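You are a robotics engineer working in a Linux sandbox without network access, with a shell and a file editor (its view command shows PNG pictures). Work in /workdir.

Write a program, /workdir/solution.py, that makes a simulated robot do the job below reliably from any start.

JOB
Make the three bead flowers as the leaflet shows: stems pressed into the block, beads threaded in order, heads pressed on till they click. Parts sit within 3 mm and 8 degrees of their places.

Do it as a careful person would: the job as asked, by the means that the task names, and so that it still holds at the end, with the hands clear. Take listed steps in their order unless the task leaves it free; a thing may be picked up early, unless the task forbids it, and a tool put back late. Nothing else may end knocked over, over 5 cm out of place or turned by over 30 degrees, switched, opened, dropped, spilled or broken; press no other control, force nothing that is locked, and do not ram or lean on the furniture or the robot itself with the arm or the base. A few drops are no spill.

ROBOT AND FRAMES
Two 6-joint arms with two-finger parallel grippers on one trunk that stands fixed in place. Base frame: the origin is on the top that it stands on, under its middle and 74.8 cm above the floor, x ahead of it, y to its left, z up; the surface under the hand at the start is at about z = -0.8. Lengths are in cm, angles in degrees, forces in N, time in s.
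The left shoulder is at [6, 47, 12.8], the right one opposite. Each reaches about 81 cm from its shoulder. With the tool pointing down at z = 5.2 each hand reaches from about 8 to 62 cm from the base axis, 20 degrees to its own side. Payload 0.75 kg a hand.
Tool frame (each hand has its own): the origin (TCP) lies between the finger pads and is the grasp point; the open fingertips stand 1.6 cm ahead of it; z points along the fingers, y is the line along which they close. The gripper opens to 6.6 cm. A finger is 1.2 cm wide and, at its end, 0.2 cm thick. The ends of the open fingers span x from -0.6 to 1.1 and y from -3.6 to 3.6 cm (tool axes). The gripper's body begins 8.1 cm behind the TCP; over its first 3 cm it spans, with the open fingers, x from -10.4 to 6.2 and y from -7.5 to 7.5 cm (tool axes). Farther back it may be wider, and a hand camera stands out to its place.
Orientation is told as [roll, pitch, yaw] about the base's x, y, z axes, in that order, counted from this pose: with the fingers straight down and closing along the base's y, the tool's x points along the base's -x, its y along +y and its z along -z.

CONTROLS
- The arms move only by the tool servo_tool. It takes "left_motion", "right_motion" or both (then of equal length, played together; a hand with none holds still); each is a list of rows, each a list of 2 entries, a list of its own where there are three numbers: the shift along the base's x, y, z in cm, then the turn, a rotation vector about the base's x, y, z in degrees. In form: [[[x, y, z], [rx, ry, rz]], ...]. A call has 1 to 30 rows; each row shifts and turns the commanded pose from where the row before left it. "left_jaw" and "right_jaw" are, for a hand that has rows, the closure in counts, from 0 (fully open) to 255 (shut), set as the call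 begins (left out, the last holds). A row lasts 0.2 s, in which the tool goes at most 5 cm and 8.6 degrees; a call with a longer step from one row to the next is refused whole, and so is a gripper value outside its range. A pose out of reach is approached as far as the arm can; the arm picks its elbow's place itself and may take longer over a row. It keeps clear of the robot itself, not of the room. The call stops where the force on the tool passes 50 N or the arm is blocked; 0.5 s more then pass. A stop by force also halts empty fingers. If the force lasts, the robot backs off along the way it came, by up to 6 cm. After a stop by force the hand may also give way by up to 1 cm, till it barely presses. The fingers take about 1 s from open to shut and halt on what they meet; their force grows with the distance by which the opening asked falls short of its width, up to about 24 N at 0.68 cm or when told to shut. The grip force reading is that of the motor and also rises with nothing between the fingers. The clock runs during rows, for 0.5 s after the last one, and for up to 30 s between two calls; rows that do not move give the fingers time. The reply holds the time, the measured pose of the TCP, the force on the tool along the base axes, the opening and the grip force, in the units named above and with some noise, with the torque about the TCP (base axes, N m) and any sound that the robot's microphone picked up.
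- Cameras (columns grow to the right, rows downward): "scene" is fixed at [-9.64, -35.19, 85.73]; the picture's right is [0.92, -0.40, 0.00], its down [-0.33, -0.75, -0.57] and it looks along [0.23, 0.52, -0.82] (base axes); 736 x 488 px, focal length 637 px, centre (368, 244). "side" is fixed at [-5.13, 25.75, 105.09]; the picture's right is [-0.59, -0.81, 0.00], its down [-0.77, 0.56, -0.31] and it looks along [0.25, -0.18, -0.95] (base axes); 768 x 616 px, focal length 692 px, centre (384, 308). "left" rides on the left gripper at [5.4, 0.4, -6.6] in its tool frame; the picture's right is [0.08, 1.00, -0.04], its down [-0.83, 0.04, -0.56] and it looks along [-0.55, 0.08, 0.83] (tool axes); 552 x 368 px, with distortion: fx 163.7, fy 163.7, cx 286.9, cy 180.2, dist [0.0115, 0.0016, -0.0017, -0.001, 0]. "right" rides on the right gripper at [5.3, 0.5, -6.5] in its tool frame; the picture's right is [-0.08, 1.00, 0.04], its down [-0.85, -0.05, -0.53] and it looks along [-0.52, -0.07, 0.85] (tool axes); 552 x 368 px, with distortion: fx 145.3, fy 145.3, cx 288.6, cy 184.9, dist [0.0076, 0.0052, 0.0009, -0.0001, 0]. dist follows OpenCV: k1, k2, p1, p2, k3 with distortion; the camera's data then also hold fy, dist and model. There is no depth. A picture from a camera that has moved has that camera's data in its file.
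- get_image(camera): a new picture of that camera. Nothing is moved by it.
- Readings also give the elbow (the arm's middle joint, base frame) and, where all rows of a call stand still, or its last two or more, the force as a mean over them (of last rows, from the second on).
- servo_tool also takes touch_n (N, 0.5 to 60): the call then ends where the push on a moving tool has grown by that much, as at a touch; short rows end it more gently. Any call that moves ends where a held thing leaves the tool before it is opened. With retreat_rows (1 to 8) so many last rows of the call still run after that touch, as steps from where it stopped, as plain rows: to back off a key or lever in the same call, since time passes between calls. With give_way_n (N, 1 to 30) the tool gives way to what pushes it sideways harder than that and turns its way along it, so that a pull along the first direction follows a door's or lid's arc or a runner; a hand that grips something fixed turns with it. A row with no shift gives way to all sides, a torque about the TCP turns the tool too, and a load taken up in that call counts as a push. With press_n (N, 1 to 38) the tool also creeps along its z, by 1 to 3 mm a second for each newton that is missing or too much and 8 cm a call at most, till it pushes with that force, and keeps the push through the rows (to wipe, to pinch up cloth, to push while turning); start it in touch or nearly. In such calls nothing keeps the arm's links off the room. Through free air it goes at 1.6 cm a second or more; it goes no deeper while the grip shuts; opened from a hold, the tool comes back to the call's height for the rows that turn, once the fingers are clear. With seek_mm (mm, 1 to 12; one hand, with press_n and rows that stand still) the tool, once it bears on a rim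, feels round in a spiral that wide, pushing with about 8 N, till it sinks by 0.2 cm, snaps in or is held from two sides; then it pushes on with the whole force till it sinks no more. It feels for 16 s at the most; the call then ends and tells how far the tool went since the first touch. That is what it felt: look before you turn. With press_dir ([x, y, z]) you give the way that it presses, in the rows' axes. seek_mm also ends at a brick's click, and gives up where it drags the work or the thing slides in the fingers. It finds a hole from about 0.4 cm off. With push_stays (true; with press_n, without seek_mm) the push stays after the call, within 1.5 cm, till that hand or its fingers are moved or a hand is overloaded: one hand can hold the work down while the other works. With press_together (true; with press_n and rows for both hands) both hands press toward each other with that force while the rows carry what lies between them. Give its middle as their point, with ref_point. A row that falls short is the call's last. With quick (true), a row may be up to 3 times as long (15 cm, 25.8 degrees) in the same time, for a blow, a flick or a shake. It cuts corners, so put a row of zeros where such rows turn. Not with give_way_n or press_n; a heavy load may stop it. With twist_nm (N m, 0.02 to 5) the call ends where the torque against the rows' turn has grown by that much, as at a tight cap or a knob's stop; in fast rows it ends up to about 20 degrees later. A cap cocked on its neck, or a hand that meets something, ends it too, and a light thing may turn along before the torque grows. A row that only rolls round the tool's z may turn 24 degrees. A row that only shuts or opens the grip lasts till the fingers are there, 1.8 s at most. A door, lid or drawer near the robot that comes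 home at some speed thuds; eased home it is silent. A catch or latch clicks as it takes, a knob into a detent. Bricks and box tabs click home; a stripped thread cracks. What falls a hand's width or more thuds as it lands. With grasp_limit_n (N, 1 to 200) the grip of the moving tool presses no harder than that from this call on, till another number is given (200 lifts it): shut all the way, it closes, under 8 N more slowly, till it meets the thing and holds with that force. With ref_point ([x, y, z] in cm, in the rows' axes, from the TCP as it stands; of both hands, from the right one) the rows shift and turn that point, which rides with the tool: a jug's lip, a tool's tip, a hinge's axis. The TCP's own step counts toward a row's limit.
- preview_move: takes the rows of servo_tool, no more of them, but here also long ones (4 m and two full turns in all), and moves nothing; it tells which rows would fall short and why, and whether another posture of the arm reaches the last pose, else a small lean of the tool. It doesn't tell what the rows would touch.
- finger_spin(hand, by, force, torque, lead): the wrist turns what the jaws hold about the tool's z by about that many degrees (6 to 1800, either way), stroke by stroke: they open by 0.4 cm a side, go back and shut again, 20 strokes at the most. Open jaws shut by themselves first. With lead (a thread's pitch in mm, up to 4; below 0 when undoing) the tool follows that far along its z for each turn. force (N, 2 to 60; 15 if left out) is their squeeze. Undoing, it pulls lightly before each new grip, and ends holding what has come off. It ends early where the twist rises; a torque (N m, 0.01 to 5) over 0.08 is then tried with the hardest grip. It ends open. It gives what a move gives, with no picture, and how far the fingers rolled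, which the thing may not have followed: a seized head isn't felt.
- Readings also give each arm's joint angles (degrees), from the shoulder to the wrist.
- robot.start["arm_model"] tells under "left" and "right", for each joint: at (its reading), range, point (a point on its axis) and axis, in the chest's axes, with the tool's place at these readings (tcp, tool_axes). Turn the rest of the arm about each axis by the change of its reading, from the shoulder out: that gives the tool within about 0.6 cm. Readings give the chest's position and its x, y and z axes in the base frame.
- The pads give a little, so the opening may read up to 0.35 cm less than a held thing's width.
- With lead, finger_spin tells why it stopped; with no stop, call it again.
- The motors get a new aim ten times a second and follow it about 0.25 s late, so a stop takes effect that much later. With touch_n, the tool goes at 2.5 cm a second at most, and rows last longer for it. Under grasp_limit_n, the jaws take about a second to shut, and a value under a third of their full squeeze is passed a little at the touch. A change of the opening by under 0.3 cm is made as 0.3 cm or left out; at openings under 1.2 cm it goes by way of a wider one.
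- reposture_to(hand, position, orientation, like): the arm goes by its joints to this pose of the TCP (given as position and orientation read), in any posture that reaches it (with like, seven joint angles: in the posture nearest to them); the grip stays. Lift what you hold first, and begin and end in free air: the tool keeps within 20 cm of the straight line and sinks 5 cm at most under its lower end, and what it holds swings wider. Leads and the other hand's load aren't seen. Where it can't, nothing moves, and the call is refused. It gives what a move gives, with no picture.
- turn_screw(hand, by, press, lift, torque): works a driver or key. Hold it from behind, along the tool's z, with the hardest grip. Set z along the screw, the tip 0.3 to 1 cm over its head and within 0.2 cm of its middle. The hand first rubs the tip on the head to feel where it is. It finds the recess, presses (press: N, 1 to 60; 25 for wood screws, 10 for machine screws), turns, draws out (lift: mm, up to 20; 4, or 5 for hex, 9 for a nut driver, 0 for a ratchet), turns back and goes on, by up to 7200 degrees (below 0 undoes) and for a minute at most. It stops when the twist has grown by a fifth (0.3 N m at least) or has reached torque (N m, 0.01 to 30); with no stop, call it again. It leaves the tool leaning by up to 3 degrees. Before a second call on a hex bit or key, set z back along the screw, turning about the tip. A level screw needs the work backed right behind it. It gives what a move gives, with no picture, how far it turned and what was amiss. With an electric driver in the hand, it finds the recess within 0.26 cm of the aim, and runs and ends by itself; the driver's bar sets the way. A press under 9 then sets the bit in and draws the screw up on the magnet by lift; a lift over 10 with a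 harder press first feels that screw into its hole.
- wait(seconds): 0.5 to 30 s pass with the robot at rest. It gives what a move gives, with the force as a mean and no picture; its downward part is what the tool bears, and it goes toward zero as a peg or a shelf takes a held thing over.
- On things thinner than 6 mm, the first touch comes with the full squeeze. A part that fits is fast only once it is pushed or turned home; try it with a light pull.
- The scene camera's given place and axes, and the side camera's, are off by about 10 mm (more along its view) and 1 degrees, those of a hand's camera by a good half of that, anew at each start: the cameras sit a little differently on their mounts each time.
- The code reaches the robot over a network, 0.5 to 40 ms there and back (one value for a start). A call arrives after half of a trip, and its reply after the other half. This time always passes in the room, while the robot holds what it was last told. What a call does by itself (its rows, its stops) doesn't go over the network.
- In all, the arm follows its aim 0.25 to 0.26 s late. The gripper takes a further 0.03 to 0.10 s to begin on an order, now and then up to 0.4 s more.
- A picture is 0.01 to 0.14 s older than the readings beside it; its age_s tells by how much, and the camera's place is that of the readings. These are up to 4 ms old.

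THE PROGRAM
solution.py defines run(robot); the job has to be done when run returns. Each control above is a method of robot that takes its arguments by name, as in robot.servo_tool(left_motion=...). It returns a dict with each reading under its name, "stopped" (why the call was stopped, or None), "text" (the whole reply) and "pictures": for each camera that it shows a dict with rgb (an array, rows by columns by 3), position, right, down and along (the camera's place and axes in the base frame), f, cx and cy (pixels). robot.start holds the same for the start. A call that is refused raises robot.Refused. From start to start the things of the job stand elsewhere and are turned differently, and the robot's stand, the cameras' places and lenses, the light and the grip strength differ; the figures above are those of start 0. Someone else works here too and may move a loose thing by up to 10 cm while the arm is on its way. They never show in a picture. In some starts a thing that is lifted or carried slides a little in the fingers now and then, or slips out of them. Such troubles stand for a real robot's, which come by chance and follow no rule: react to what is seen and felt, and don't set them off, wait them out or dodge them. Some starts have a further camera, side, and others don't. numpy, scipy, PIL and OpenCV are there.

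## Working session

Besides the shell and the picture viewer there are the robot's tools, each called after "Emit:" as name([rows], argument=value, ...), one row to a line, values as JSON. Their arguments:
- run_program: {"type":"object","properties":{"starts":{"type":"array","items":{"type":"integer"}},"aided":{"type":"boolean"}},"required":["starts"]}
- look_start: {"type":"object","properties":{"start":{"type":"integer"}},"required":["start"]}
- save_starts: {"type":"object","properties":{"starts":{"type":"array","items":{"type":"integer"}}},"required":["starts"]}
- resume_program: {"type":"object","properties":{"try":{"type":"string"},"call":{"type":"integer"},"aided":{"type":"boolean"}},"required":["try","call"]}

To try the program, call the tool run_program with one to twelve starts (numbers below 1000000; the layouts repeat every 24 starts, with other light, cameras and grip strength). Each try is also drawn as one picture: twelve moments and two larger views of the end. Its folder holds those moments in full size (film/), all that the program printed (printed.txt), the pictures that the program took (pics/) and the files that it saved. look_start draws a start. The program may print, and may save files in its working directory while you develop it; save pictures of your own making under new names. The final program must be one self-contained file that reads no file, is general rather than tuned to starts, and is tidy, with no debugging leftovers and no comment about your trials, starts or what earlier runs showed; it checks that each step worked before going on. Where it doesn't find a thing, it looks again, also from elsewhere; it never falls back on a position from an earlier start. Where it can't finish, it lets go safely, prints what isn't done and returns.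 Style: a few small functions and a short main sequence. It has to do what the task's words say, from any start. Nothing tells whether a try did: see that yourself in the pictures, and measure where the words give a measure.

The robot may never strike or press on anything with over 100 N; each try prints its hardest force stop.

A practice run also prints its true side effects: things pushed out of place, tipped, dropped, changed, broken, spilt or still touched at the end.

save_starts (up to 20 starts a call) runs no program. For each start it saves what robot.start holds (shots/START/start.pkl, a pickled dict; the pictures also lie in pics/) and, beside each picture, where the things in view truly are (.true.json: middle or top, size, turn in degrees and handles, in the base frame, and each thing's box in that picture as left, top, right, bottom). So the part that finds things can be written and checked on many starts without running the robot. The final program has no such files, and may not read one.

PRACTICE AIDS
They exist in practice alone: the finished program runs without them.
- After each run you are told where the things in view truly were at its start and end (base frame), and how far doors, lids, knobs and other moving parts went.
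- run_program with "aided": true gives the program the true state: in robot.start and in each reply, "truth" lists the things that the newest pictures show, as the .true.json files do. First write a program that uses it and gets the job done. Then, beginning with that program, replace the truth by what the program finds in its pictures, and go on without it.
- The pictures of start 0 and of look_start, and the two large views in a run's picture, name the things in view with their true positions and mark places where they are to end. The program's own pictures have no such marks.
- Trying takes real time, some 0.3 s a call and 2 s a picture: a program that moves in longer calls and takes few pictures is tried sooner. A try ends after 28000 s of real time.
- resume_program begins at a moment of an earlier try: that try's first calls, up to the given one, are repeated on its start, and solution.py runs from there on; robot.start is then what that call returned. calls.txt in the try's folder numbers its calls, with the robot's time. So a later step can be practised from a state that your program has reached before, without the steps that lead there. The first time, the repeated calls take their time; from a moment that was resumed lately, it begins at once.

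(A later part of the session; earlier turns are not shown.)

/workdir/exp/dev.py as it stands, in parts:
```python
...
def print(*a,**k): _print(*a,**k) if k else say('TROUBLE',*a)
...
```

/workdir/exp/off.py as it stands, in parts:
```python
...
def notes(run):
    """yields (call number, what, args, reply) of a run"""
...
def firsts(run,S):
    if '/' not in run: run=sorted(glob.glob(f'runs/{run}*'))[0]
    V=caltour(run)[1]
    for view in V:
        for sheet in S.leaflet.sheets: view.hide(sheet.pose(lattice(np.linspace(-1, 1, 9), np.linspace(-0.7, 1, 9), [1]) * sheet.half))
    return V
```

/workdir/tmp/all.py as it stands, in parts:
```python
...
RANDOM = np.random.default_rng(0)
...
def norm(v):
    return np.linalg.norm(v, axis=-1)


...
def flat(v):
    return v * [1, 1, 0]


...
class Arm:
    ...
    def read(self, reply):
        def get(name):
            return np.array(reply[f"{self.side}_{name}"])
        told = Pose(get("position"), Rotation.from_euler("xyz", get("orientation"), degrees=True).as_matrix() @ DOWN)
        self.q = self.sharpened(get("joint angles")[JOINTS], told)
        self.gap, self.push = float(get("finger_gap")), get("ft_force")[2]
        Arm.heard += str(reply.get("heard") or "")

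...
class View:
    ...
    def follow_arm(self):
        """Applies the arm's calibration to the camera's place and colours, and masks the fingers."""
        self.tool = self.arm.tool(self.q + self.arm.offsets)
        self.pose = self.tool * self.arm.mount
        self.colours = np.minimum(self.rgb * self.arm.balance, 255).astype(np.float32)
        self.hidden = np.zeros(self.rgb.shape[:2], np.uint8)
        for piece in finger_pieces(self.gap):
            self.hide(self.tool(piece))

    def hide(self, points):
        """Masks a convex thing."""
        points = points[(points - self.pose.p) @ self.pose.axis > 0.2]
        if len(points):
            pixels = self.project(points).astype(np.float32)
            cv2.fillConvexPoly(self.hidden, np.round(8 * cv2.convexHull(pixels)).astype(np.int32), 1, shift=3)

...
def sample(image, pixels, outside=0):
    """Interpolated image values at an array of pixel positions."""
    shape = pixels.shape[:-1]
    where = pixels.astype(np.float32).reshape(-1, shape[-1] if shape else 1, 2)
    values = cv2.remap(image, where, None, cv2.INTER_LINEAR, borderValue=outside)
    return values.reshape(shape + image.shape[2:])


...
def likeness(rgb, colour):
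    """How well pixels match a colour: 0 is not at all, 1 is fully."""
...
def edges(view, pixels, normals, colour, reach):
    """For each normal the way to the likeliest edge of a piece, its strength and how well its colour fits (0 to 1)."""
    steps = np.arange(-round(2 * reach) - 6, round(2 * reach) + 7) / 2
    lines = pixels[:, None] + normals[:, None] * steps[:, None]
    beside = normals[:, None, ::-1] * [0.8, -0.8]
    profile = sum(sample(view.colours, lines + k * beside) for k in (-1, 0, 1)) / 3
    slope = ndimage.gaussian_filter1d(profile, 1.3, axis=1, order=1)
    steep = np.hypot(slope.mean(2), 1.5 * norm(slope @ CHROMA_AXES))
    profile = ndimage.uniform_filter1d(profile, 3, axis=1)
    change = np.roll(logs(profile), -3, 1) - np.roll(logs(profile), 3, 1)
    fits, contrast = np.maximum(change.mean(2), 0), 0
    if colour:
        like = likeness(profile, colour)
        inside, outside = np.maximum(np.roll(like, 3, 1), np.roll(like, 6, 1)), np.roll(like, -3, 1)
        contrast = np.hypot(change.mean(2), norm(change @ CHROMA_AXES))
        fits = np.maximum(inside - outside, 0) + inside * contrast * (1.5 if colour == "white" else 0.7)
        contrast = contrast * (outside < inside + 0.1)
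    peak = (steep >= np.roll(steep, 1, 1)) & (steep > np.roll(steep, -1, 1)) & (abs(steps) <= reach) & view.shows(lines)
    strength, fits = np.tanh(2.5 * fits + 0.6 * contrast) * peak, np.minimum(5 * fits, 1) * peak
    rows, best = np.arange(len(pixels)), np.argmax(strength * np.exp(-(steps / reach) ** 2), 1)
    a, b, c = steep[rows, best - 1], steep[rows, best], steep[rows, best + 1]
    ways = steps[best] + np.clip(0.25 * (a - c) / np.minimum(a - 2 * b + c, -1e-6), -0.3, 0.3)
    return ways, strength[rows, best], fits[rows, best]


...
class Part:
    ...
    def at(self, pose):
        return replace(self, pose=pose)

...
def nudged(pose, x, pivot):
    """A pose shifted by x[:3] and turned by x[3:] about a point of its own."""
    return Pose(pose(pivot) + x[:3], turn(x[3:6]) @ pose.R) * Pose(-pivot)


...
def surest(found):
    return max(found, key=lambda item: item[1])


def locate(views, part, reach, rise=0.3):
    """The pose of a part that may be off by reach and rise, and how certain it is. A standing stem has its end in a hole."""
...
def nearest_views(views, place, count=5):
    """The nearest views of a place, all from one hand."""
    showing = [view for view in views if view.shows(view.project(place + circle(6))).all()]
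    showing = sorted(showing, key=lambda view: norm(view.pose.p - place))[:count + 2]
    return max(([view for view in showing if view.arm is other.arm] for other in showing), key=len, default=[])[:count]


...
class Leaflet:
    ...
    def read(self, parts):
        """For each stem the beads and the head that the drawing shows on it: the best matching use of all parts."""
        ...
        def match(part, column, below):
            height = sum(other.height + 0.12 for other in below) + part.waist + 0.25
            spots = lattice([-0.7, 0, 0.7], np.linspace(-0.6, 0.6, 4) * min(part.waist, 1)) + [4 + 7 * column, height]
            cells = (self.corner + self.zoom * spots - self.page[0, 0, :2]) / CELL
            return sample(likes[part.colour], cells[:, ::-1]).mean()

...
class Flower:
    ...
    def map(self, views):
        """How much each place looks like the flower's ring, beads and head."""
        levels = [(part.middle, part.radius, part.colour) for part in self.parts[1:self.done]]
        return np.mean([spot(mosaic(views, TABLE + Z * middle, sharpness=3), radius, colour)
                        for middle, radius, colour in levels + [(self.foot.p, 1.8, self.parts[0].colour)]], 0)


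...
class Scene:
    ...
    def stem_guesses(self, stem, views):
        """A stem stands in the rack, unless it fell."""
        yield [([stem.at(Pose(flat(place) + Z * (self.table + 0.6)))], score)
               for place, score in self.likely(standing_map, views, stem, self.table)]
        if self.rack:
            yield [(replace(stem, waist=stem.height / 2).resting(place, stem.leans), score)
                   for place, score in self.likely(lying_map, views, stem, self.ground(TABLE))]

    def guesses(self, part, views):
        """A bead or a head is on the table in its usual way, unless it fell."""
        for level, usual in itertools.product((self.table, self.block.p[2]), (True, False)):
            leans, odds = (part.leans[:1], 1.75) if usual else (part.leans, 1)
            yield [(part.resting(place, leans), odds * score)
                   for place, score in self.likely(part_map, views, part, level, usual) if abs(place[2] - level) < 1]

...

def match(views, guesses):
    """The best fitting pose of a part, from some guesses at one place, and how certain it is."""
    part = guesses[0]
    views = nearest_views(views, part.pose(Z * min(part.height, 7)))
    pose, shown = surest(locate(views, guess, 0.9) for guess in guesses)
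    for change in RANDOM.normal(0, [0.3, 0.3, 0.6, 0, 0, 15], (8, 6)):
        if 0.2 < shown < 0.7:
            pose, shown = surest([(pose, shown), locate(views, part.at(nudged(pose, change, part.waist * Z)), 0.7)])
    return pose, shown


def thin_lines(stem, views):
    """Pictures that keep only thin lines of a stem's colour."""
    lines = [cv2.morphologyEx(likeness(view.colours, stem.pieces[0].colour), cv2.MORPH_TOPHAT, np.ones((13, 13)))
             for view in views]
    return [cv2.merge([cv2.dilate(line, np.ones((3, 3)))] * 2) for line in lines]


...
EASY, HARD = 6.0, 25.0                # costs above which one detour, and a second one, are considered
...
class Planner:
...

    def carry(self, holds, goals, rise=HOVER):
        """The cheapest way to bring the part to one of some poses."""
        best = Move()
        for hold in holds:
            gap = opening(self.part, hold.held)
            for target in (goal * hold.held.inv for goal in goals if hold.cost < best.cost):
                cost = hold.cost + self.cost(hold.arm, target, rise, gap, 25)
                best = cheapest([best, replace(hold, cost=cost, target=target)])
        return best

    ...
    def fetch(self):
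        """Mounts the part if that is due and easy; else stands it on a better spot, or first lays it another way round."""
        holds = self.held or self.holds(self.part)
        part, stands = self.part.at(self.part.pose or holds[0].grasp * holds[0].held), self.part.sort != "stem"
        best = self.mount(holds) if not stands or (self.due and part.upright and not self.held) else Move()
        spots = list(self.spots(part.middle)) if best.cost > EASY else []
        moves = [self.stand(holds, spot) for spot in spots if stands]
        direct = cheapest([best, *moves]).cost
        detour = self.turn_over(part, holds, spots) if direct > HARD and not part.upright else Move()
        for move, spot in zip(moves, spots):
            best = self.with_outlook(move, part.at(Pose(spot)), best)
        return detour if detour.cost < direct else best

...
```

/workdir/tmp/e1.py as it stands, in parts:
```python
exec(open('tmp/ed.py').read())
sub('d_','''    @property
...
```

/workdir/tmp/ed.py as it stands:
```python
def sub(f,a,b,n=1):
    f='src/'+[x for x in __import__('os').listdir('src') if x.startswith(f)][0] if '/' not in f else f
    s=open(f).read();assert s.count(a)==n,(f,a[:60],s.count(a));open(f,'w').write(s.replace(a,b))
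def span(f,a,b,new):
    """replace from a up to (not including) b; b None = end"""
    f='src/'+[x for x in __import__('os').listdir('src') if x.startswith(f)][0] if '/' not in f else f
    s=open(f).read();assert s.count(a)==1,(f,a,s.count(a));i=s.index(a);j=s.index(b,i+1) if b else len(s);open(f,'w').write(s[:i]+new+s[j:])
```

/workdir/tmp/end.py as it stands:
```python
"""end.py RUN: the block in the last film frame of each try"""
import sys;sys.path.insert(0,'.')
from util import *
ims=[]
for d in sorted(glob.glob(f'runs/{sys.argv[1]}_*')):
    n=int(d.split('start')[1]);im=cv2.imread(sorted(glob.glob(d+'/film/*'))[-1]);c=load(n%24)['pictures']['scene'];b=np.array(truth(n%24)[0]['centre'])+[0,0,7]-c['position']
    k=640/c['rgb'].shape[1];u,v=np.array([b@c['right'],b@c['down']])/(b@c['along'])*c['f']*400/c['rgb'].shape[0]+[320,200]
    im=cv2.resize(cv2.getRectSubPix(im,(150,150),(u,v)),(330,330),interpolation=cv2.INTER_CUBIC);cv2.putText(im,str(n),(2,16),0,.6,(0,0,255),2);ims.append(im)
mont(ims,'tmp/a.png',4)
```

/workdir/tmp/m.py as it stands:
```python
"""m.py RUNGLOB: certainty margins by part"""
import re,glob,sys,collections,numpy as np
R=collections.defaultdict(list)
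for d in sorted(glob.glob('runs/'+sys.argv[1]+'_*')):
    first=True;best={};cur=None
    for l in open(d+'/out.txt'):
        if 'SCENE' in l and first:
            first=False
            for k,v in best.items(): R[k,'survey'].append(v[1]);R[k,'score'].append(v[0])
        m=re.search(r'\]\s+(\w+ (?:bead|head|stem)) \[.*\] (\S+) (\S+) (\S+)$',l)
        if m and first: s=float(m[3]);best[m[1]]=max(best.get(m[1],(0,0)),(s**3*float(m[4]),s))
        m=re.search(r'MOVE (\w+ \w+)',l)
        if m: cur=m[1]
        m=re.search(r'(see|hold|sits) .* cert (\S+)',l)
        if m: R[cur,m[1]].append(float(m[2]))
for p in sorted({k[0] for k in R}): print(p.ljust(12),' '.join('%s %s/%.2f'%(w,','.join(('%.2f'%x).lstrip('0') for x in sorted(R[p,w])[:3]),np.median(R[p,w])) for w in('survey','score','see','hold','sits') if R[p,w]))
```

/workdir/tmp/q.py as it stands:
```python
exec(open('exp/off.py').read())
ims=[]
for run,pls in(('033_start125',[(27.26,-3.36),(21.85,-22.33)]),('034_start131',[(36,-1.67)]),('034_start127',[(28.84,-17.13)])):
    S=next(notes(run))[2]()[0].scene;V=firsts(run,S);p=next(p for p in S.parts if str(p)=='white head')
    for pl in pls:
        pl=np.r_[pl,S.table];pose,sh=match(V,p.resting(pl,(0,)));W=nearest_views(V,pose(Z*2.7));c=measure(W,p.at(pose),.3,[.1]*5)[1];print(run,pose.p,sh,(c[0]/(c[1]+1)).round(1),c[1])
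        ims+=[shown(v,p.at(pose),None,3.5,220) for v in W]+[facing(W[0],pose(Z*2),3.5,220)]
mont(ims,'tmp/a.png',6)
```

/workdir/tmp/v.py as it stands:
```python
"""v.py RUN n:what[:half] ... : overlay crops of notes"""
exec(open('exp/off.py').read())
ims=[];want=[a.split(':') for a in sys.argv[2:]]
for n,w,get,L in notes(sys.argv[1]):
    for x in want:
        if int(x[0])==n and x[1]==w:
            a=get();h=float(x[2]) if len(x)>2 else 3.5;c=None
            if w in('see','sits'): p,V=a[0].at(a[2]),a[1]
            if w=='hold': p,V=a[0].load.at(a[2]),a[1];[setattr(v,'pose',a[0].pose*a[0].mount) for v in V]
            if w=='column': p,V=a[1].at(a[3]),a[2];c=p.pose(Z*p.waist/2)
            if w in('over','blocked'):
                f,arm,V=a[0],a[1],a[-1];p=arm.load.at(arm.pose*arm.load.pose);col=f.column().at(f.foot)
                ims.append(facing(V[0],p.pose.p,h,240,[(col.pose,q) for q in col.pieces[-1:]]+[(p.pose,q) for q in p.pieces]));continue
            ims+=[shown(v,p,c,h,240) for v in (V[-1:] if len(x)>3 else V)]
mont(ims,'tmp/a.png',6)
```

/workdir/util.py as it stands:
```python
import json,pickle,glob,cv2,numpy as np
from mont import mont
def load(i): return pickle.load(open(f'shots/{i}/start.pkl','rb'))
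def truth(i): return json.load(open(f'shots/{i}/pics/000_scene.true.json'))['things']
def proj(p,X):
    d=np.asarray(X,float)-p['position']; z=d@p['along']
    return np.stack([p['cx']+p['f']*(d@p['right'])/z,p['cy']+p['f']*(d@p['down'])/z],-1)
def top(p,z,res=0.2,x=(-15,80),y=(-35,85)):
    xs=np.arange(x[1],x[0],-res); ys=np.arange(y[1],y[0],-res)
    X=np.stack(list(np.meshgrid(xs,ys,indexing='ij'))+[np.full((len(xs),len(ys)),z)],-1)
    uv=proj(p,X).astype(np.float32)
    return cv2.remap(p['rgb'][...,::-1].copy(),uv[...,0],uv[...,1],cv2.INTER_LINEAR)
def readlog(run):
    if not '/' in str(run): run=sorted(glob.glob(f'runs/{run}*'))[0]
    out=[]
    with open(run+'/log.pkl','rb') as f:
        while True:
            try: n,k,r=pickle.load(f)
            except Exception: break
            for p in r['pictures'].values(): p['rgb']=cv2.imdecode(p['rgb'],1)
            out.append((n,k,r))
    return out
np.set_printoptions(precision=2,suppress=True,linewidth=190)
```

View /workdir/tmp/a.png

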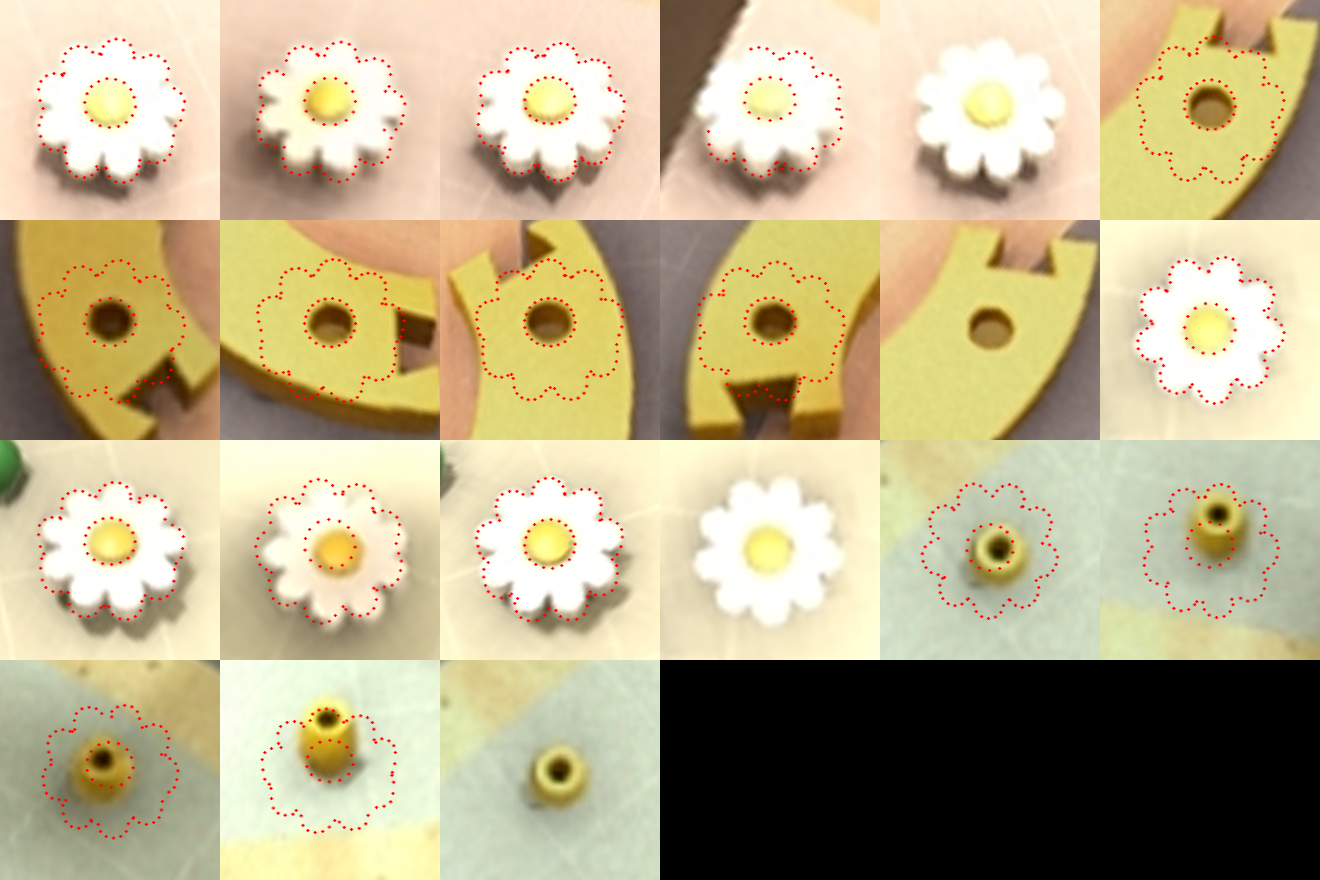

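```bash
cd /workdir && export OMP_NUM_THREADS=1 OPENBLAS_NUM_THREADS=1; cat src/c_cal.py; python - <<'E'
exec(open('exp/off.py').read())
for run in ['033_start125','034_start131','033_start124','034_start135']:
    print(run,[a.balance.round(2) for a in next(notes(run))[2]()[0].arms])
E
cat tmp/s.py tmp/h.py; cat tmp/p3?.txt | awk 'NF>3'
```

```text
# ---------------------------------------------------------------- calibration

class Matches:
    """Spots that show in two pictures each: the two views and the two rays in their cameras' axes."""

    def __init__(self, views):
        self.views, found = views, []
        features = [self.features(view) for view in views]
        for (i, (rays_i, looks_i)), (j, (rays_j, looks_j)) in itertools.combinations(enumerate(features), 2):
            if min(len(rays_i), len(rays_j)) < 2:
                continue
            apart = np.sqrt(np.maximum(2 - 2 * looks_i @ looks_j.T, 0))
            best, two = apart.argmin(1), np.partition(apart, 1, axis=1)
            sure = (two[:, 0] < 0.75 * two[:, 1]) & (apart.argmin(0)[best] == np.arange(len(best)))
            found += [((i, j), (rays_i[k], rays_j[best[k]])) for k in np.flatnonzero(sure)]
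        self.pairs, self.rays = map(np.array, zip(*found))

    @staticmethod
    def features(view):
        sift = cv2.SIFT_create(contrastThreshold=0.015, enable_precise_upscale=True)
        spots, looks = sift.detectAndCompute(cv2.cvtColor(view.rgb, cv2.COLOR_RGB2GRAY),
                                             1 - cv2.dilate(view.hidden, np.ones((11, 11))))
        small = [i for i, spot in enumerate(spots) if spot.size < 12]
        if not small:
            return [], []
        return view.local_rays([spots[i].pt for i in small]), np.sqrt(looks / looks.sum(1, keepdims=True))[small]

    def lines(self, cameras):
        origins = np.array([camera.p for camera in cameras])[self.pairs]
        rays = np.einsum("nkij,nkj->nki", np.array([camera.R for camera in cameras])[self.pairs], self.rays)
        return origins[:, 0], origins[:, 1], rays[:, 0], rays[:, 1]

    def misses(self, cameras):
        """Angles by which the two rays of each match pass each other."""
        a, b, u, v = self.lines(cameras)
        base = unit(a - b)
        return np.degrees(np.sum(np.cross(u, v) * base, 1) / np.hypot(norm(np.cross(u, base)), norm(np.cross(v, base))))

    def points(self):
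        """The places of the spots whose rays meet clearly."""
        cameras = [view.pose for view in self.views]
        a, b, u, v = self.lines(cameras)
        normal = np.cross(u, v)
        depth = np.sum(np.cross(b - a, v) * normal, 1) / np.sum(normal * normal, 1)
        return (a + depth[:, None] * u)[(abs(self.misses(cameras)) < 0.15) & (norm(normal) > 0.15) & (depth > 10)]


def calibrate(arms, matches):
    """Finds the joint offsets and camera mounts with which the rays of all matches meet."""
    spread = np.tile(np.repeat([2.0, 1.5, 3.0, 0.5, 0.5], [1, 2, 3, 3, 3]), len(arms))

    def misses(x):
        for arm, own in zip(arms, np.split(x * spread, len(arms))):
            arm.offsets, arm.mount = own[:6], Pose(arm.told_mount.p + own[6:9], turn(own[9:]) @ arm.told_mount.R)
        return matches.misses([view.arm.tool(view.q + view.arm.offsets) * view.arm.mount for view in matches.views])

    x, eye = np.zeros(len(spread)), np.eye(len(spread))
    for scale in (4, 3, 2, 1.2, 0.7, 0.4, 0.25, 0.15, 0.15, 0.15):
        miss, step = misses(x), np.zeros(len(x))
        slopes = np.stack([(misses(x + 1e-3 * nudge) - miss) / 1e-3 for nudge in eye], 1)
        for _ in range(4):
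            weights = 1 / (1 + ((miss + slopes @ step) / scale) ** 2) / scale
            step = -np.linalg.lstsq(np.r_[slopes * weights[:, None], eye], np.r_[miss * weights, x], rcond=None)[0]
        x = x + step
    if np.sum(abs(misses(x)) < 0.15) < max(100, 0.1 * len(miss)):
        raise Failed("the hand cameras' pictures do not fit together")
    for arm in arms:
        balance_colours(arm, [view for view in matches.views if view.arm is arm])
    for view in matches.views:
        view.follow_arm()


def balance_colours(arm, views):
    """Takes a camera's colour cast from its grey fingers."""
    pixels = np.median([view.rgb[views[0].hidden > 0] for view in views], 0)
    gains = FINGER_GREY / pixels[pixels.sum(1) <= np.percentile(pixels.sum(1), 60)].mean(0)
    arm.balance = gains / gains.min()
033_start125 [array([1.  , 1.15, 1.39]), array([1.  , 1.09, 1.44])]
034_start131 [array([1.  , 1.1 , 1.27]), array([1.  , 1.11, 1.28])]
033_start124 [array([1.  , 1.07, 1.26]), array([1.  , 1.11, 1.34])]
034_start135 [array([1.  , 1.01, 1.06]), array([1.  , 1.22, 1.49])]
exec(open('exp/off.py').read())
from multiprocessing import Pool
if sys.argv[-1]!='v': say=lambda *a:None
def one(run):
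    A,V,T,P=caltour(run);t=time.time()
    try: S=Scene(V,P)
    except Failed as e: return print(run,e)
    c=check(S,T);bad=[(n,e.round(1).tolist()) for n,e in c[3] if norm(e)>1]
    ly=[str(p) for p in S.parts if p.pose and p.upright==(p.colour=='red')]
    print(run[-3:],*([bad,c[5],ly] if bad or c[5] or ly else []),end=' | ',flush=True);S.first_views=None;pickle.dump(S,open('tmp/scene_%s.pkl'%run[5:],'wb'))
with Pool(2) as P: P.map(one,sorted(sum([glob.glob('runs/'+a+'*') for a in sys.argv[1:] if a!='v'],[])),1)
"""close-up regression"""
exec(open('exp/off.py').read())
from multiprocessing import Pool
import collections
note=lambda *a:None
def one(run):
    out=[];rng=np.random.default_rng(0);arm=None
    for n,w,get,L in notes(run):
        tag=run[-2:]+':%d'%n
        if w=='scene' and n>400 and run[-2:] in('84','85','87') and run[5:8]=='029': break
        if w=='see':
            p,V,pose,c=get();q,c=locate(V,p,1.4,1.2);out.append(('see',c,tag,str(p)))
            q2,c2=locate(V,p.at(q+rng.choice([-.6,.6],3)*[1,1,1.5]),1.4,1.2);out.append(('-conv',-norm(q2(Z*p.waist)-q(Z*p.waist)),tag,str(p)))
        if w=='sits':
            p,V,pose,c=get();out.append(('sits%d'%len(V),locate(V,replace(p,pieces=[x for x in p.pieces if x.colour]),.6,.4)[1],tag,str(p)))
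        if w=='hold': arm=get()[0];nh=n
        if w=='column':
            f,p,V,pose,c=get()
            if arm and nh==n:
                for v in V: v.hide(v.tool(arm.load.pose(arm.load.points)))
                p=f.parts[f.done];p=replace(p,pose=pose*Pose(Z*f.seat(f.done)),pieces=[x for x in p.pieces if x.colour])
                out.append(('-not3',-locate(V,p,.6,.4)[1],tag,str(p)));out.append(('-not1',-max(locate([v],p,.6,.4)[1] for v in V[1:]),tag,str(p)))
    return out
R=collections.defaultdict(list)
with Pool(2) as P:
    for o in P.map(one,sorted(sum([glob.glob('runs/'+a+'*') for a in sys.argv[1:]],[])),1):
        for k,*x in o: R[k].append(x)
for k,v in R.items():
    v.sort();print(k,len(v),'med %.2f'%v[len(v)//2][0],' '.join('%.2f(%s %s)'%(a,t,s[:3]+s.split()[1][0]) for a,t,s in v[:8]))
26 2 23s redh[40.0, 2.0] l12 l11 l2
30 6 16s greb[11.0, 36.0] l55(-0.28)
34 10 29s redh[44.0, 8.0] l12 l11 l2
```

```bash
cd /workdir && export OMP_NUM_THREADS=1 OPENBLAS_NUM_THREADS=1; python - <<'E'
exec(open('tmp/ed.py').read())
sub('b_','''    profile = sum(sample(view.colours, lines + k * beside) for k in (-1, 0, 1)) / 3
''','''    profile = np.mean([sample(view.rgb, lines + k * beside) for k in (-1, 0, 1)], 0, np.float32)
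''')
sub('b_','like = likeness(profile, colour)','like = likeness(view.balanced(profile), colour)')
sub('b_','''        self.colours = np.minimum(self.rgb * self.arm.balance, 255).astype(np.float32)
''','''        self.colours = self.balanced(self.rgb)
''')
sub('b_','''    def hide(self, points):''','''    def balanced(self, rgb):
        return np.minimum(rgb * self.arm.balance, 255).astype(np.float32)

    def hide(self, points):''')
E
python tmp/q.py; sleep 500;  cat tmp/p3?.txt | awk 'NF>3'
```

```text
033_start125 [27.24 -3.33 -0.56] 0.6568919338748834 [0.  0.9 0.7 0.8 0.7 0.6 0.7 0.8 0.8 0.9 0.7 0.6 0. ] [ 3. 18. 20. 25. 26. 25. 26. 26. 27. 24. 28. 64.  0.]
033_start125 [ 21.87 -22.34  -1.03] 0.44889251990855794 [0.  0.1 0.  0.  0.1 0.  0.  0.  0.  0.  0.  0.9 0. ] [ 0. 35. 35. 36. 36. 37. 37. 37. 37. 33. 36. 97.  0.]
034_start131 [35.99 -1.63 -0.76] 0.7248735431529267 [0.  0.7 0.8 0.8 0.7 0.6 0.7 0.7 0.5 0.7 0.7 0.8 0. ] [ 0. 27. 29. 26. 29. 28. 28. 28. 27. 28. 26. 63.  0.]
034_start127 [ 28.83 -17.16  -1.  ] 0.44492335090583024 [0.  0.2 0.2 0.2 0.2 0.2 0.3 0.3 0.2 0.2 0.2 0.8 0. ] [ 3. 26. 28. 26. 25. 28. 25. 27. 27. 26. 29. 56.  0.]
26 2 23s redh[40.0, 2.0] l12 l11 l2
30 6 16s greb[11.0, 36.0] l55(-0.28)
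34 10 29s redh[44.0, 8.0] l12 l11 l2
46 22 20s greb[17.0, 38.0] l21(0.13); redh[12.0, 33.0] l13 l10 l2
50 2 17s redh[8.0, 0.0] l16 l10 l2
62 14 20s redh[30.0, 32.0] l11 l10 l2
70 22 14s purb[58.0, 46.0] FAIL no way to ge
74 2 17s redh[42.0, -7.0] r12 r11 l2
76 4 12s redh[37.0, 55.0] FAIL no way to ge
84 12 21s redh[17.0, 24.0] l11 l11 l2
92 20 23s redh[32.0, 40.0] l14 l11 l2
102 6 22s redh[42.0, -13.0] r12 l11 l2
43 19 16s redh[67.0, 26.0] FAIL no free way 
45 21 22s redh[30.0, 33.0] l15 l11 l2
51 3 20s redh[27.0, 12.0] l11 l11 l2
63 15 18s redh[35.0, 54.0] l11 l11 l2
75 3 20s redh[26.0, 12.0] l11 l10 l2
89 17 20s redh[30.0, 64.0] l22 l11 l2
97 1 26s redh[57.0, 45.0] l12 l11 l2
99 3 20s redh[11.0, -6.0] r12 r11 l2
101 5 20s redh[20.0, 5.0] l11 l11 l2
105 9 18s redh[8.0, 11.0] r17 r11 l2
```

```bash
cd /workdir; sleep 570; cat tmp/p3?.txt | wc -l
```

```text
144
```

```bash
cd /workdir; for i in $(seq 57); do pgrep -f plan3.py >/dev/null || break; [ $(cat tmp/p3?.txt | wc -l) -ge 144 ] && break; sleep 10; done; cat tmp/p3?.txt | wc -l; cat tmp/p3?.txt | sed -E 's/redh\[[^]]*\] [lr][0-9]+ [lr][0-9]+ [lr][0-9]+(; |$)//' | awk 'NF>3'
```

```text
144
30 6 16s greb[11.0, 36.0] l55(-0.28)
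46 22 20s greb[17.0, 38.0] l21(0.13); 
70 22 14s purb[58.0, 46.0] FAIL no way to ge
76 4 12s redh[37.0, 55.0] FAIL no way to ge
118 22 24s redh[16.0, 37.0] early l49(-0.23); 
166 22 19s teab[17.0, 38.0] l47(-0.17); redh[38.0, 29.0] l39(0.05) l11 l2
43 19 16s redh[67.0, 26.0] FAIL no free way 
113 17 14s redh[31.0, 64.0] FAIL no way to ge
131 11 12s redh[52.0, -1.0] FAIL no way to ge
163 19 14s purb[69.0, 26.0] FAIL no way to ge
167 23 19s purb[59.0, 32.0] l64(-0.38); 
```

```bash
cd /workdir && export OMP_NUM_THREADS=1 OPENBLAS_NUM_THREADS=1; python - <<'E'
exec(open('tmp/ed.py').read())
sub('g_','''    def carry(self, holds''','''    def first_holds(self):
        """The holds of the part where it is. In a tight corner it may be taken askew, so that the fingers turn it."""
        part, holds = self.part, self.holds(self.part)
        for yaw in (20, -20, 35, -35) if holds[0].cost > HARD else ():
            turned = part.at(nudged(part.pose, np.r_[0, 0, 0, Z * yaw], Z * part.waist))
            holds += [replace(hold, cost=hold.cost + abs(yaw) / 2) for hold in self.holds(turned)]
        return holds

    def carry(self, holds''')
sub('g_','holds = self.held or self.holds(self.part)','holds = self.held or self.first_holds()')
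E
(for s in 70 76 43 11; do python tmp/plan3.py $s $((s+1)) 1; done) & (for s in 113 131 163 167 118; do python tmp/plan3.py $s $((s+1)) 1; done); wait; python tmp/h.py 034_start12
```

```text
70 22 16s 
113 17 19s 
131 11 17s redh[52.0, -1.0] r48 l11 l2
76 4 20s redh[37.0, 55.0] l31 l10 l2
43 19 14s redh[67.0, 26.0] FAIL no free way 
163 19 15s 
11 11 14s 
167 23 19s redh[34.0, 31.0] l12 l11 l2
118 22 23s redh[18.0, 21.0] l11 r11 l2
see 89 med 0.75 0.04(27:252 greb) 0.05(28:267 greb) 0.40(27:942 redh) 0.52(26:997 bluh) 0.59(26:941 bluh) 0.60(26:883 bluh) 0.60(29:925 redh) 0.63(26:774 whib)
-conv 89 med -0.00 -1.28(27:252 greb) -1.23(28:267 greb) -0.99(29:134 oras) -0.68(26:1205 redh) -0.68(28:207 gres) -0.50(28:1013 redh) -0.50(29:925 redh) -0.26(29:209 gres)
-not3 78 med -0.07 -0.48(27:369 orab) -0.37(29:323 orab) -0.36(28:410 orab) -0.32(28:146 oras) -0.31(26:304 orab) -0.31(28:162 oras) -0.30(26:74 yels) -0.30(28:74 yels)
-not1 78 med -0.09 -0.89(27:369 orab) -0.86(28:410 orab) -0.85(29:323 orab) -0.84(26:304 orab) -0.62(26:180 gres) -0.56(27:209 gres) -0.52(26:127 oras) -0.52(29:148 oras)
sits3 63 med 0.82 0.60(29:962 redh) 0.65(28:518 teab) 0.66(29:607 purb) 0.66(26:524 purb) 0.69(26:412 teab) 0.71(27:97 yels) 0.71(29:431 teab) 0.72(29:113 yels)
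```

```bash
cd /workdir && export OMP_NUM_THREADS=1 OPENBLAS_NUM_THREADS=1; timeout 570 python tmp/s.py 033 034 029
```

```text
t84 | t85 | t86 | t87 | t88 | 120 | 121 | t89 | 122 | 123 | 125 | runs/033_start124 the stems were not found
126 | 127 | 128 | 129 | 130 | 131 | 132 | 133 | 134 | 135 | 136 | 137 | 
```

```bash
cd /workdir && export OMP_NUM_THREADS=1 OPENBLAS_NUM_THREADS=1; python tmp/s.py 033_start124 v | grep -v bead; grep "^\[52 .*stem" runs/033_start124/out.txt | head; grep -A2 "MOVE red head.*mount" runs/034_*/out.txt | grep " see" | sed 's/out.txt-//; s/err.*//'; python tmp/v.py 034_start127 942:see 956:hold 957:hold 955:hold
```

```text
   block 0.95
   block 0.95
   green stem [45.92 44.49  0.4 ] 1.39 0.82 1.03
   orange stem [40.6  45.95 -0.72] 1.38 0.74 0.47
   orange stem [35.22 47.47 -0.67] 0.16 0.53 0.33
   yellow stem [35.11 47.97  0.36] 0.22 0.82 0.43
   yellow stem [26.05 -9.65 -2.4 ] 1.58 0.58 0.35
   red head [40.62 22.55  0.92] 77.31 0.83 1.04
   blue head [ 33.34 -13.73   0.04] 0.02 0.90 0.74
   white head [26.21 -9.68 -0.89] 0.00 0.40 1.00
   white head [ 45.14 -18.79   0.09] 0.03 0.84 0.90
   white head [ 20.21 -23.09  -0.09] 0.01 0.46 0.86
124 | 
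[52 62s]    green stem [45.71 44.35  0.42] 2.35 0.86 1.03
[52 62s]    orange stem [40.36 45.62  0.92] 1.84 0.76 0.47
[52 62s]    orange stem [35.17 48.07 -2.83] 0.62 0.91 0.33
[52 62s]    yellow stem [26.   -9.59 -0.86] 1.49 0.39 0.35
[52 62s]    yellow stem [47.21  7.38 -0.66] 0.28 0.30 0.15
[52 62s] TROUBLE Looking again: the stems were not found
runs/034_start126/[1205 1394s]    see 3 moved [-0.11 -0.08  0.15] lean 0.26 cert 0.66 
runs/034_start127/[942 947s]    see 3 moved [-0.15  0.01 -0.31] lean 0.51 cert 0.39 
runs/034_start128/[1013 997s]    see 3 moved [ 0.02 -0.01 -0.08] lean 0.88 cert 0.74 
runs/034_start129/[925 890s]    see 3 moved [ 0.19 -0.05 -0.54] lean 0.97 cert 0.62 
runs/034_start130/[926 904s]    see 3 moved [ 0.07 -0.05  0.25] lean 1.46 cert 0.69 
runs/034_start131/[936 936s]    see 3 moved [-0.06 -0.    0.22] lean 0.27 cert 0.75 
runs/034_start132/[989 966s]    see 3 moved [0.   0.01 0.07] lean 0.19 cert 0.80 
runs/034_start133/[871 841s]    see 3 moved [0.01 0.12 0.12] lean 0.36 cert 0.66 
runs/034_start134/[939 954s]    see 3 moved [-0.05  0.07  0.03] lean 0.66 cert 0.73 
runs/034_start135/[896 890s]    see 3 moved [-0.19  0.13  0.38] lean 0.15 cert 0.69 
runs/034_start136/[961 935s]    see 3 moved [-0.05 -0.01 -0.03] lean 1.18 cert 0.59 
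runs/034_start137/[1088 1141s]    see 3 moved [-0.08  0.13 -0.02] lean 0.46 cert 0.63 
```

View /workdir/tmp/a.png

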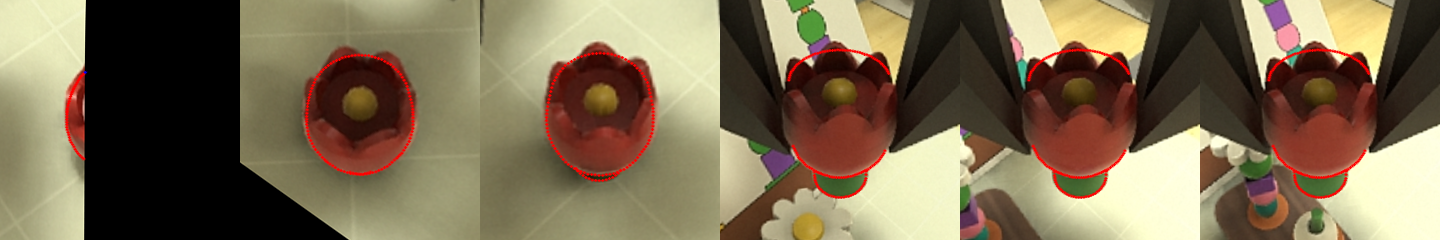

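```bash
cd /workdir && export OMP_NUM_THREADS=1 OPENBLAS_NUM_THREADS=1; python - <<'E'
exec(open('tmp/ed.py').read())
span('f_','''def match(views''','''def thin_lines''','''def match(views, guesses):
    """The best fitting pose of a part, from some guesses at one place, and how certain it is."""
    def attempt(guess, reach):
        found, sure = locate(views, guess, reach)
        hovering = abs(part.at(found).base - part.base)[2]
        return found, sure - 0.3 * max(hovering - 0.9, 0)

    part = guesses[0]
    views = nearest_views(views, part.pose(Z * min(part.height, 7)))
    pose, shown = surest(attempt(guess, 0.9) for guess in guesses)
    for change in RANDOM.normal(0, [0.3, 0.3, 0.6, 0, 0, 15], (8, 6)):
        if 0.2 < shown < 0.7:
            pose, shown = surest([(pose, shown), attempt(part.at(nudged(pose, change, part.waist * Z)), 0.7)])
    return pose, shown


''')
E
cat > tmp/s2.py <<'E'
"""stem candidates in first surveys"""
exec(open('exp/off.py').read())
from multiprocessing import Pool
def one(run):
    S=next(notes(run))[2]()[0].scene;V=firsts(run,S);out=[];true={p:p.pose for p in S.parts if p.sort=='stem'}
    for p in S.parts: p.pose=None
    for p in true:
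        good,bad=(0,0,0),(0,0,0)
        for g,sc in next(S.stem_guesses(p,V))[:5]:
            pose,sh=match(V,g);r=(sh**3*sc,sh,pose.p[2]-S.table)
            if norm(flat(pose.p-true[p].p))<1.5: good=max(good,r)
            else: bad=max(bad,r)
        out.append('%s %.2f %.2f z%.1f / %.2f %.2f'%(p.colour[0],*good,*bad[:2]))
    print(run[-3:],' | '.join(out),flush=True)
with Pool(2) as P: P.map(one,sorted(sum([glob.glob('runs/'+a+'*') for a in sys.argv[1:]],[])),1)
E
python tmp/s2.py 033 034 031
```

```text
100 y 0.45 0.82 z0.5 / 0.19 0.72 | g 0.53 0.84 z0.6 / 0.06 0.58 | o 0.43 0.84 z0.3 / 0.05 0.53
101 y 0.52 0.85 z0.5 / 0.24 0.71 | g 0.59 0.85 z0.3 / 0.05 0.56 | o 0.37 0.81 z0.4 / 0.02 0.35
102 y 0.54 0.86 z0.6 / 0.20 0.73 | g 0.61 0.88 z0.6 / 0.02 0.46 | o 0.57 0.87 z0.6 / 0.05 0.53
103 y 0.41 0.80 z0.5 / 0.28 0.75 | g 0.56 0.88 z0.3 / 0.03 0.45 | o 0.44 0.87 z0.3 / 0.05 0.55
104 y 0.49 0.84 z0.4 / 0.02 0.38 | g 0.46 0.80 z0.1 / 0.01 0.28 | o 0.49 0.86 z0.2 / 0.06 0.53
106 y 0.46 0.80 z0.6 / 0.26 0.70 | g 0.57 0.85 z0.4 / 0.03 0.49 | o 0.50 0.84 z0.5 / 0.06 0.55
107 y 0.52 0.85 z0.5 / 0.23 0.72 | g 0.36 0.78 z0.2 / 0.02 0.49 | o 0.41 0.83 z0.3 / 0.00 0.25
118 y 0.52 0.80 z0.5 / 0.24 0.71 | g 0.46 0.83 z0.5 / 0.01 0.31 | o 0.50 0.81 z0.6 / 0.08 0.63
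119 y 0.48 0.81 z0.6 / 0.21 0.76 | g 0.62 0.85 z0.2 / 0.00 0.19 | o 0.57 0.86 z0.4 / 0.07 0.55
t96 y 0.46 0.80 z0.6 / 0.11 0.67 | g 0.71 0.86 z0.4 / 0.00 0.11 | o 0.47 0.85 z0.4 / 0.05 0.52
t97 y 0.46 0.82 z0.6 / 0.01 0.38 | g 0.55 0.82 z0.4 / 0.00 0.17 | o 0.42 0.85 z0.4 / 0.04 0.50
t98 y 0.57 0.81 z0.5 / 0.17 0.67 | g 0.65 0.85 z0.4 / 0.00 0.20 | o 0.49 0.82 z0.5 / 0.05 0.50
120 y 0.56 0.82 z0.7 / 0.08 0.64 | g 0.67 0.83 z0.7 / 0.00 0.21 | o 0.52 0.86 z0.6 / 0.05 0.51
121 y 0.32 0.86 z0.6 / 0.01 0.31 | g 0.38 0.77 z0.6 / 0.00 0.26 | o 0.22 0.76 z0.5 / 0.00 0.25
122 y 0.60 0.85 z0.7 / 0.23 0.70 | g 0.48 0.84 z0.6 / 0.02 0.48 | o 0.51 0.88 z0.5 / 0.00 0.24
123 y 0.44 0.83 z0.5 / 0.14 0.70 | g 0.46 0.79 z0.3 / 0.01 0.28 | o 0.52 0.87 z0.4 / 0.06 0.58
124 y 0.23 0.82 z0.6 / 0.01 0.28 | g 0.63 0.85 z0.6 / 0.00 0.18 | o 0.26 0.82 z0.5 / 0.04 0.50
125 y 0.55 0.84 z0.5 / 0.12 0.66 | g 0.67 0.85 z0.4 / 0.00 0.19 | o 0.60 0.85 z0.4 / 0.06 0.51
126 y 0.61 0.83 z0.6 / 0.27 0.77 | g 0.55 0.85 z0.5 / 0.00 0.18 | o 0.59 0.89 z0.4 / 0.04 0.50
127 y 0.34 0.77 z0.5 / 0.00 0.20 | g 0.57 0.80 z0.4 / 0.00 0.16 | o 0.48 0.85 z0.4 / 0.03 0.45
128 y 0.36 0.82 z0.4 / 0.02 0.37 | g 0.50 0.84 z-0.0 / 0.00 0.22 | o 0.39 0.86 z0.4 / 0.01 0.33
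129 y 0.51 0.87 z0.6 / 0.30 0.74 | g 0.61 0.85 z0.6 / 0.00 0.25 | o 0.58 0.88 z0.5 / 0.00 0.23
131 y 0.57 0.87 z0.5 / 0.18 0.72 | g 0.51 0.85 z0.6 / 0.00 0.26 | o 0.48 0.87 z0.4 / 0.00 0.15
130 y 0.46 0.78 z0.6 / 0.30 0.72 | g 0.41 0.77 z0.6 / 0.04 0.50 | o 0.48 0.84 z0.6 / 0.08 0.61
133 y 0.50 0.86 z0.7 / 0.03 0.43 | g 0.62 0.84 z0.6 / 0.01 0.29 | o 0.47 0.85 z0.6 / 0.06 0.55
132 y 0.55 0.87 z0.6 / 0.07 0.62 | g 0.71 0.88 z0.5 / 0.01 0.28 | o 0.53 0.88 z0.4 / 0.09 0.62
134 y 0.39 0.75 z0.5 / 0.08 0.61 | g 0.51 0.80 z0.6 / 0.00 0.28 | o 0.43 0.82 z0.5 / 0.08 0.56
135 y 0.46 0.86 z0.8 / 0.04 0.48 | g 0.72 0.86 z1.0 / 0.00 0.18 | o 0.46 0.88 z0.8 / 0.08 0.61
136 y 0.57 0.85 z0.6 / 0.27 0.75 | g 0.51 0.80 z0.5 / 0.04 0.57 | o 0.48 0.84 z0.4 / 0.02 0.40
137 y 0.42 0.83 z0.4 / 0.01 0.28 | g 0.61 0.85 z0.3 / 0.01 0.25 | o 0.52 0.85 z0.3 / 0.04 0.50
```

```bash
cd /workdir && export OMP_NUM_THREADS=1 OPENBLAS_NUM_THREADS=1; grep -n "hovering" src/f_scene.py; grep -n "def first_holds\|def find_walls\|def balanced" src/*.py; ./mk.sh; python -c "import ast;ast.parse(open('solution.py').read())" && tail -3 solution.py
```

```text
240:        hovering = abs(part.at(found).base - part.base)[2]
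241:        return found, sure - 0.3 * max(hovering - 0.9, 0)
src/b_view.py:35:    def balanced(self, rgb):
src/f_scene.py:221:    def find_walls(self, views):
src/g_plan.py:183:    def first_holds(self):
    try: _run(Logged(robot))
    except Exception as e: say("CRASH",_tb.format_exc()[-500:] if not isinstance(e,Failed) else e)
    finally: say('real time',_tm.time()-t,'cpu',_tm.process_time())
```

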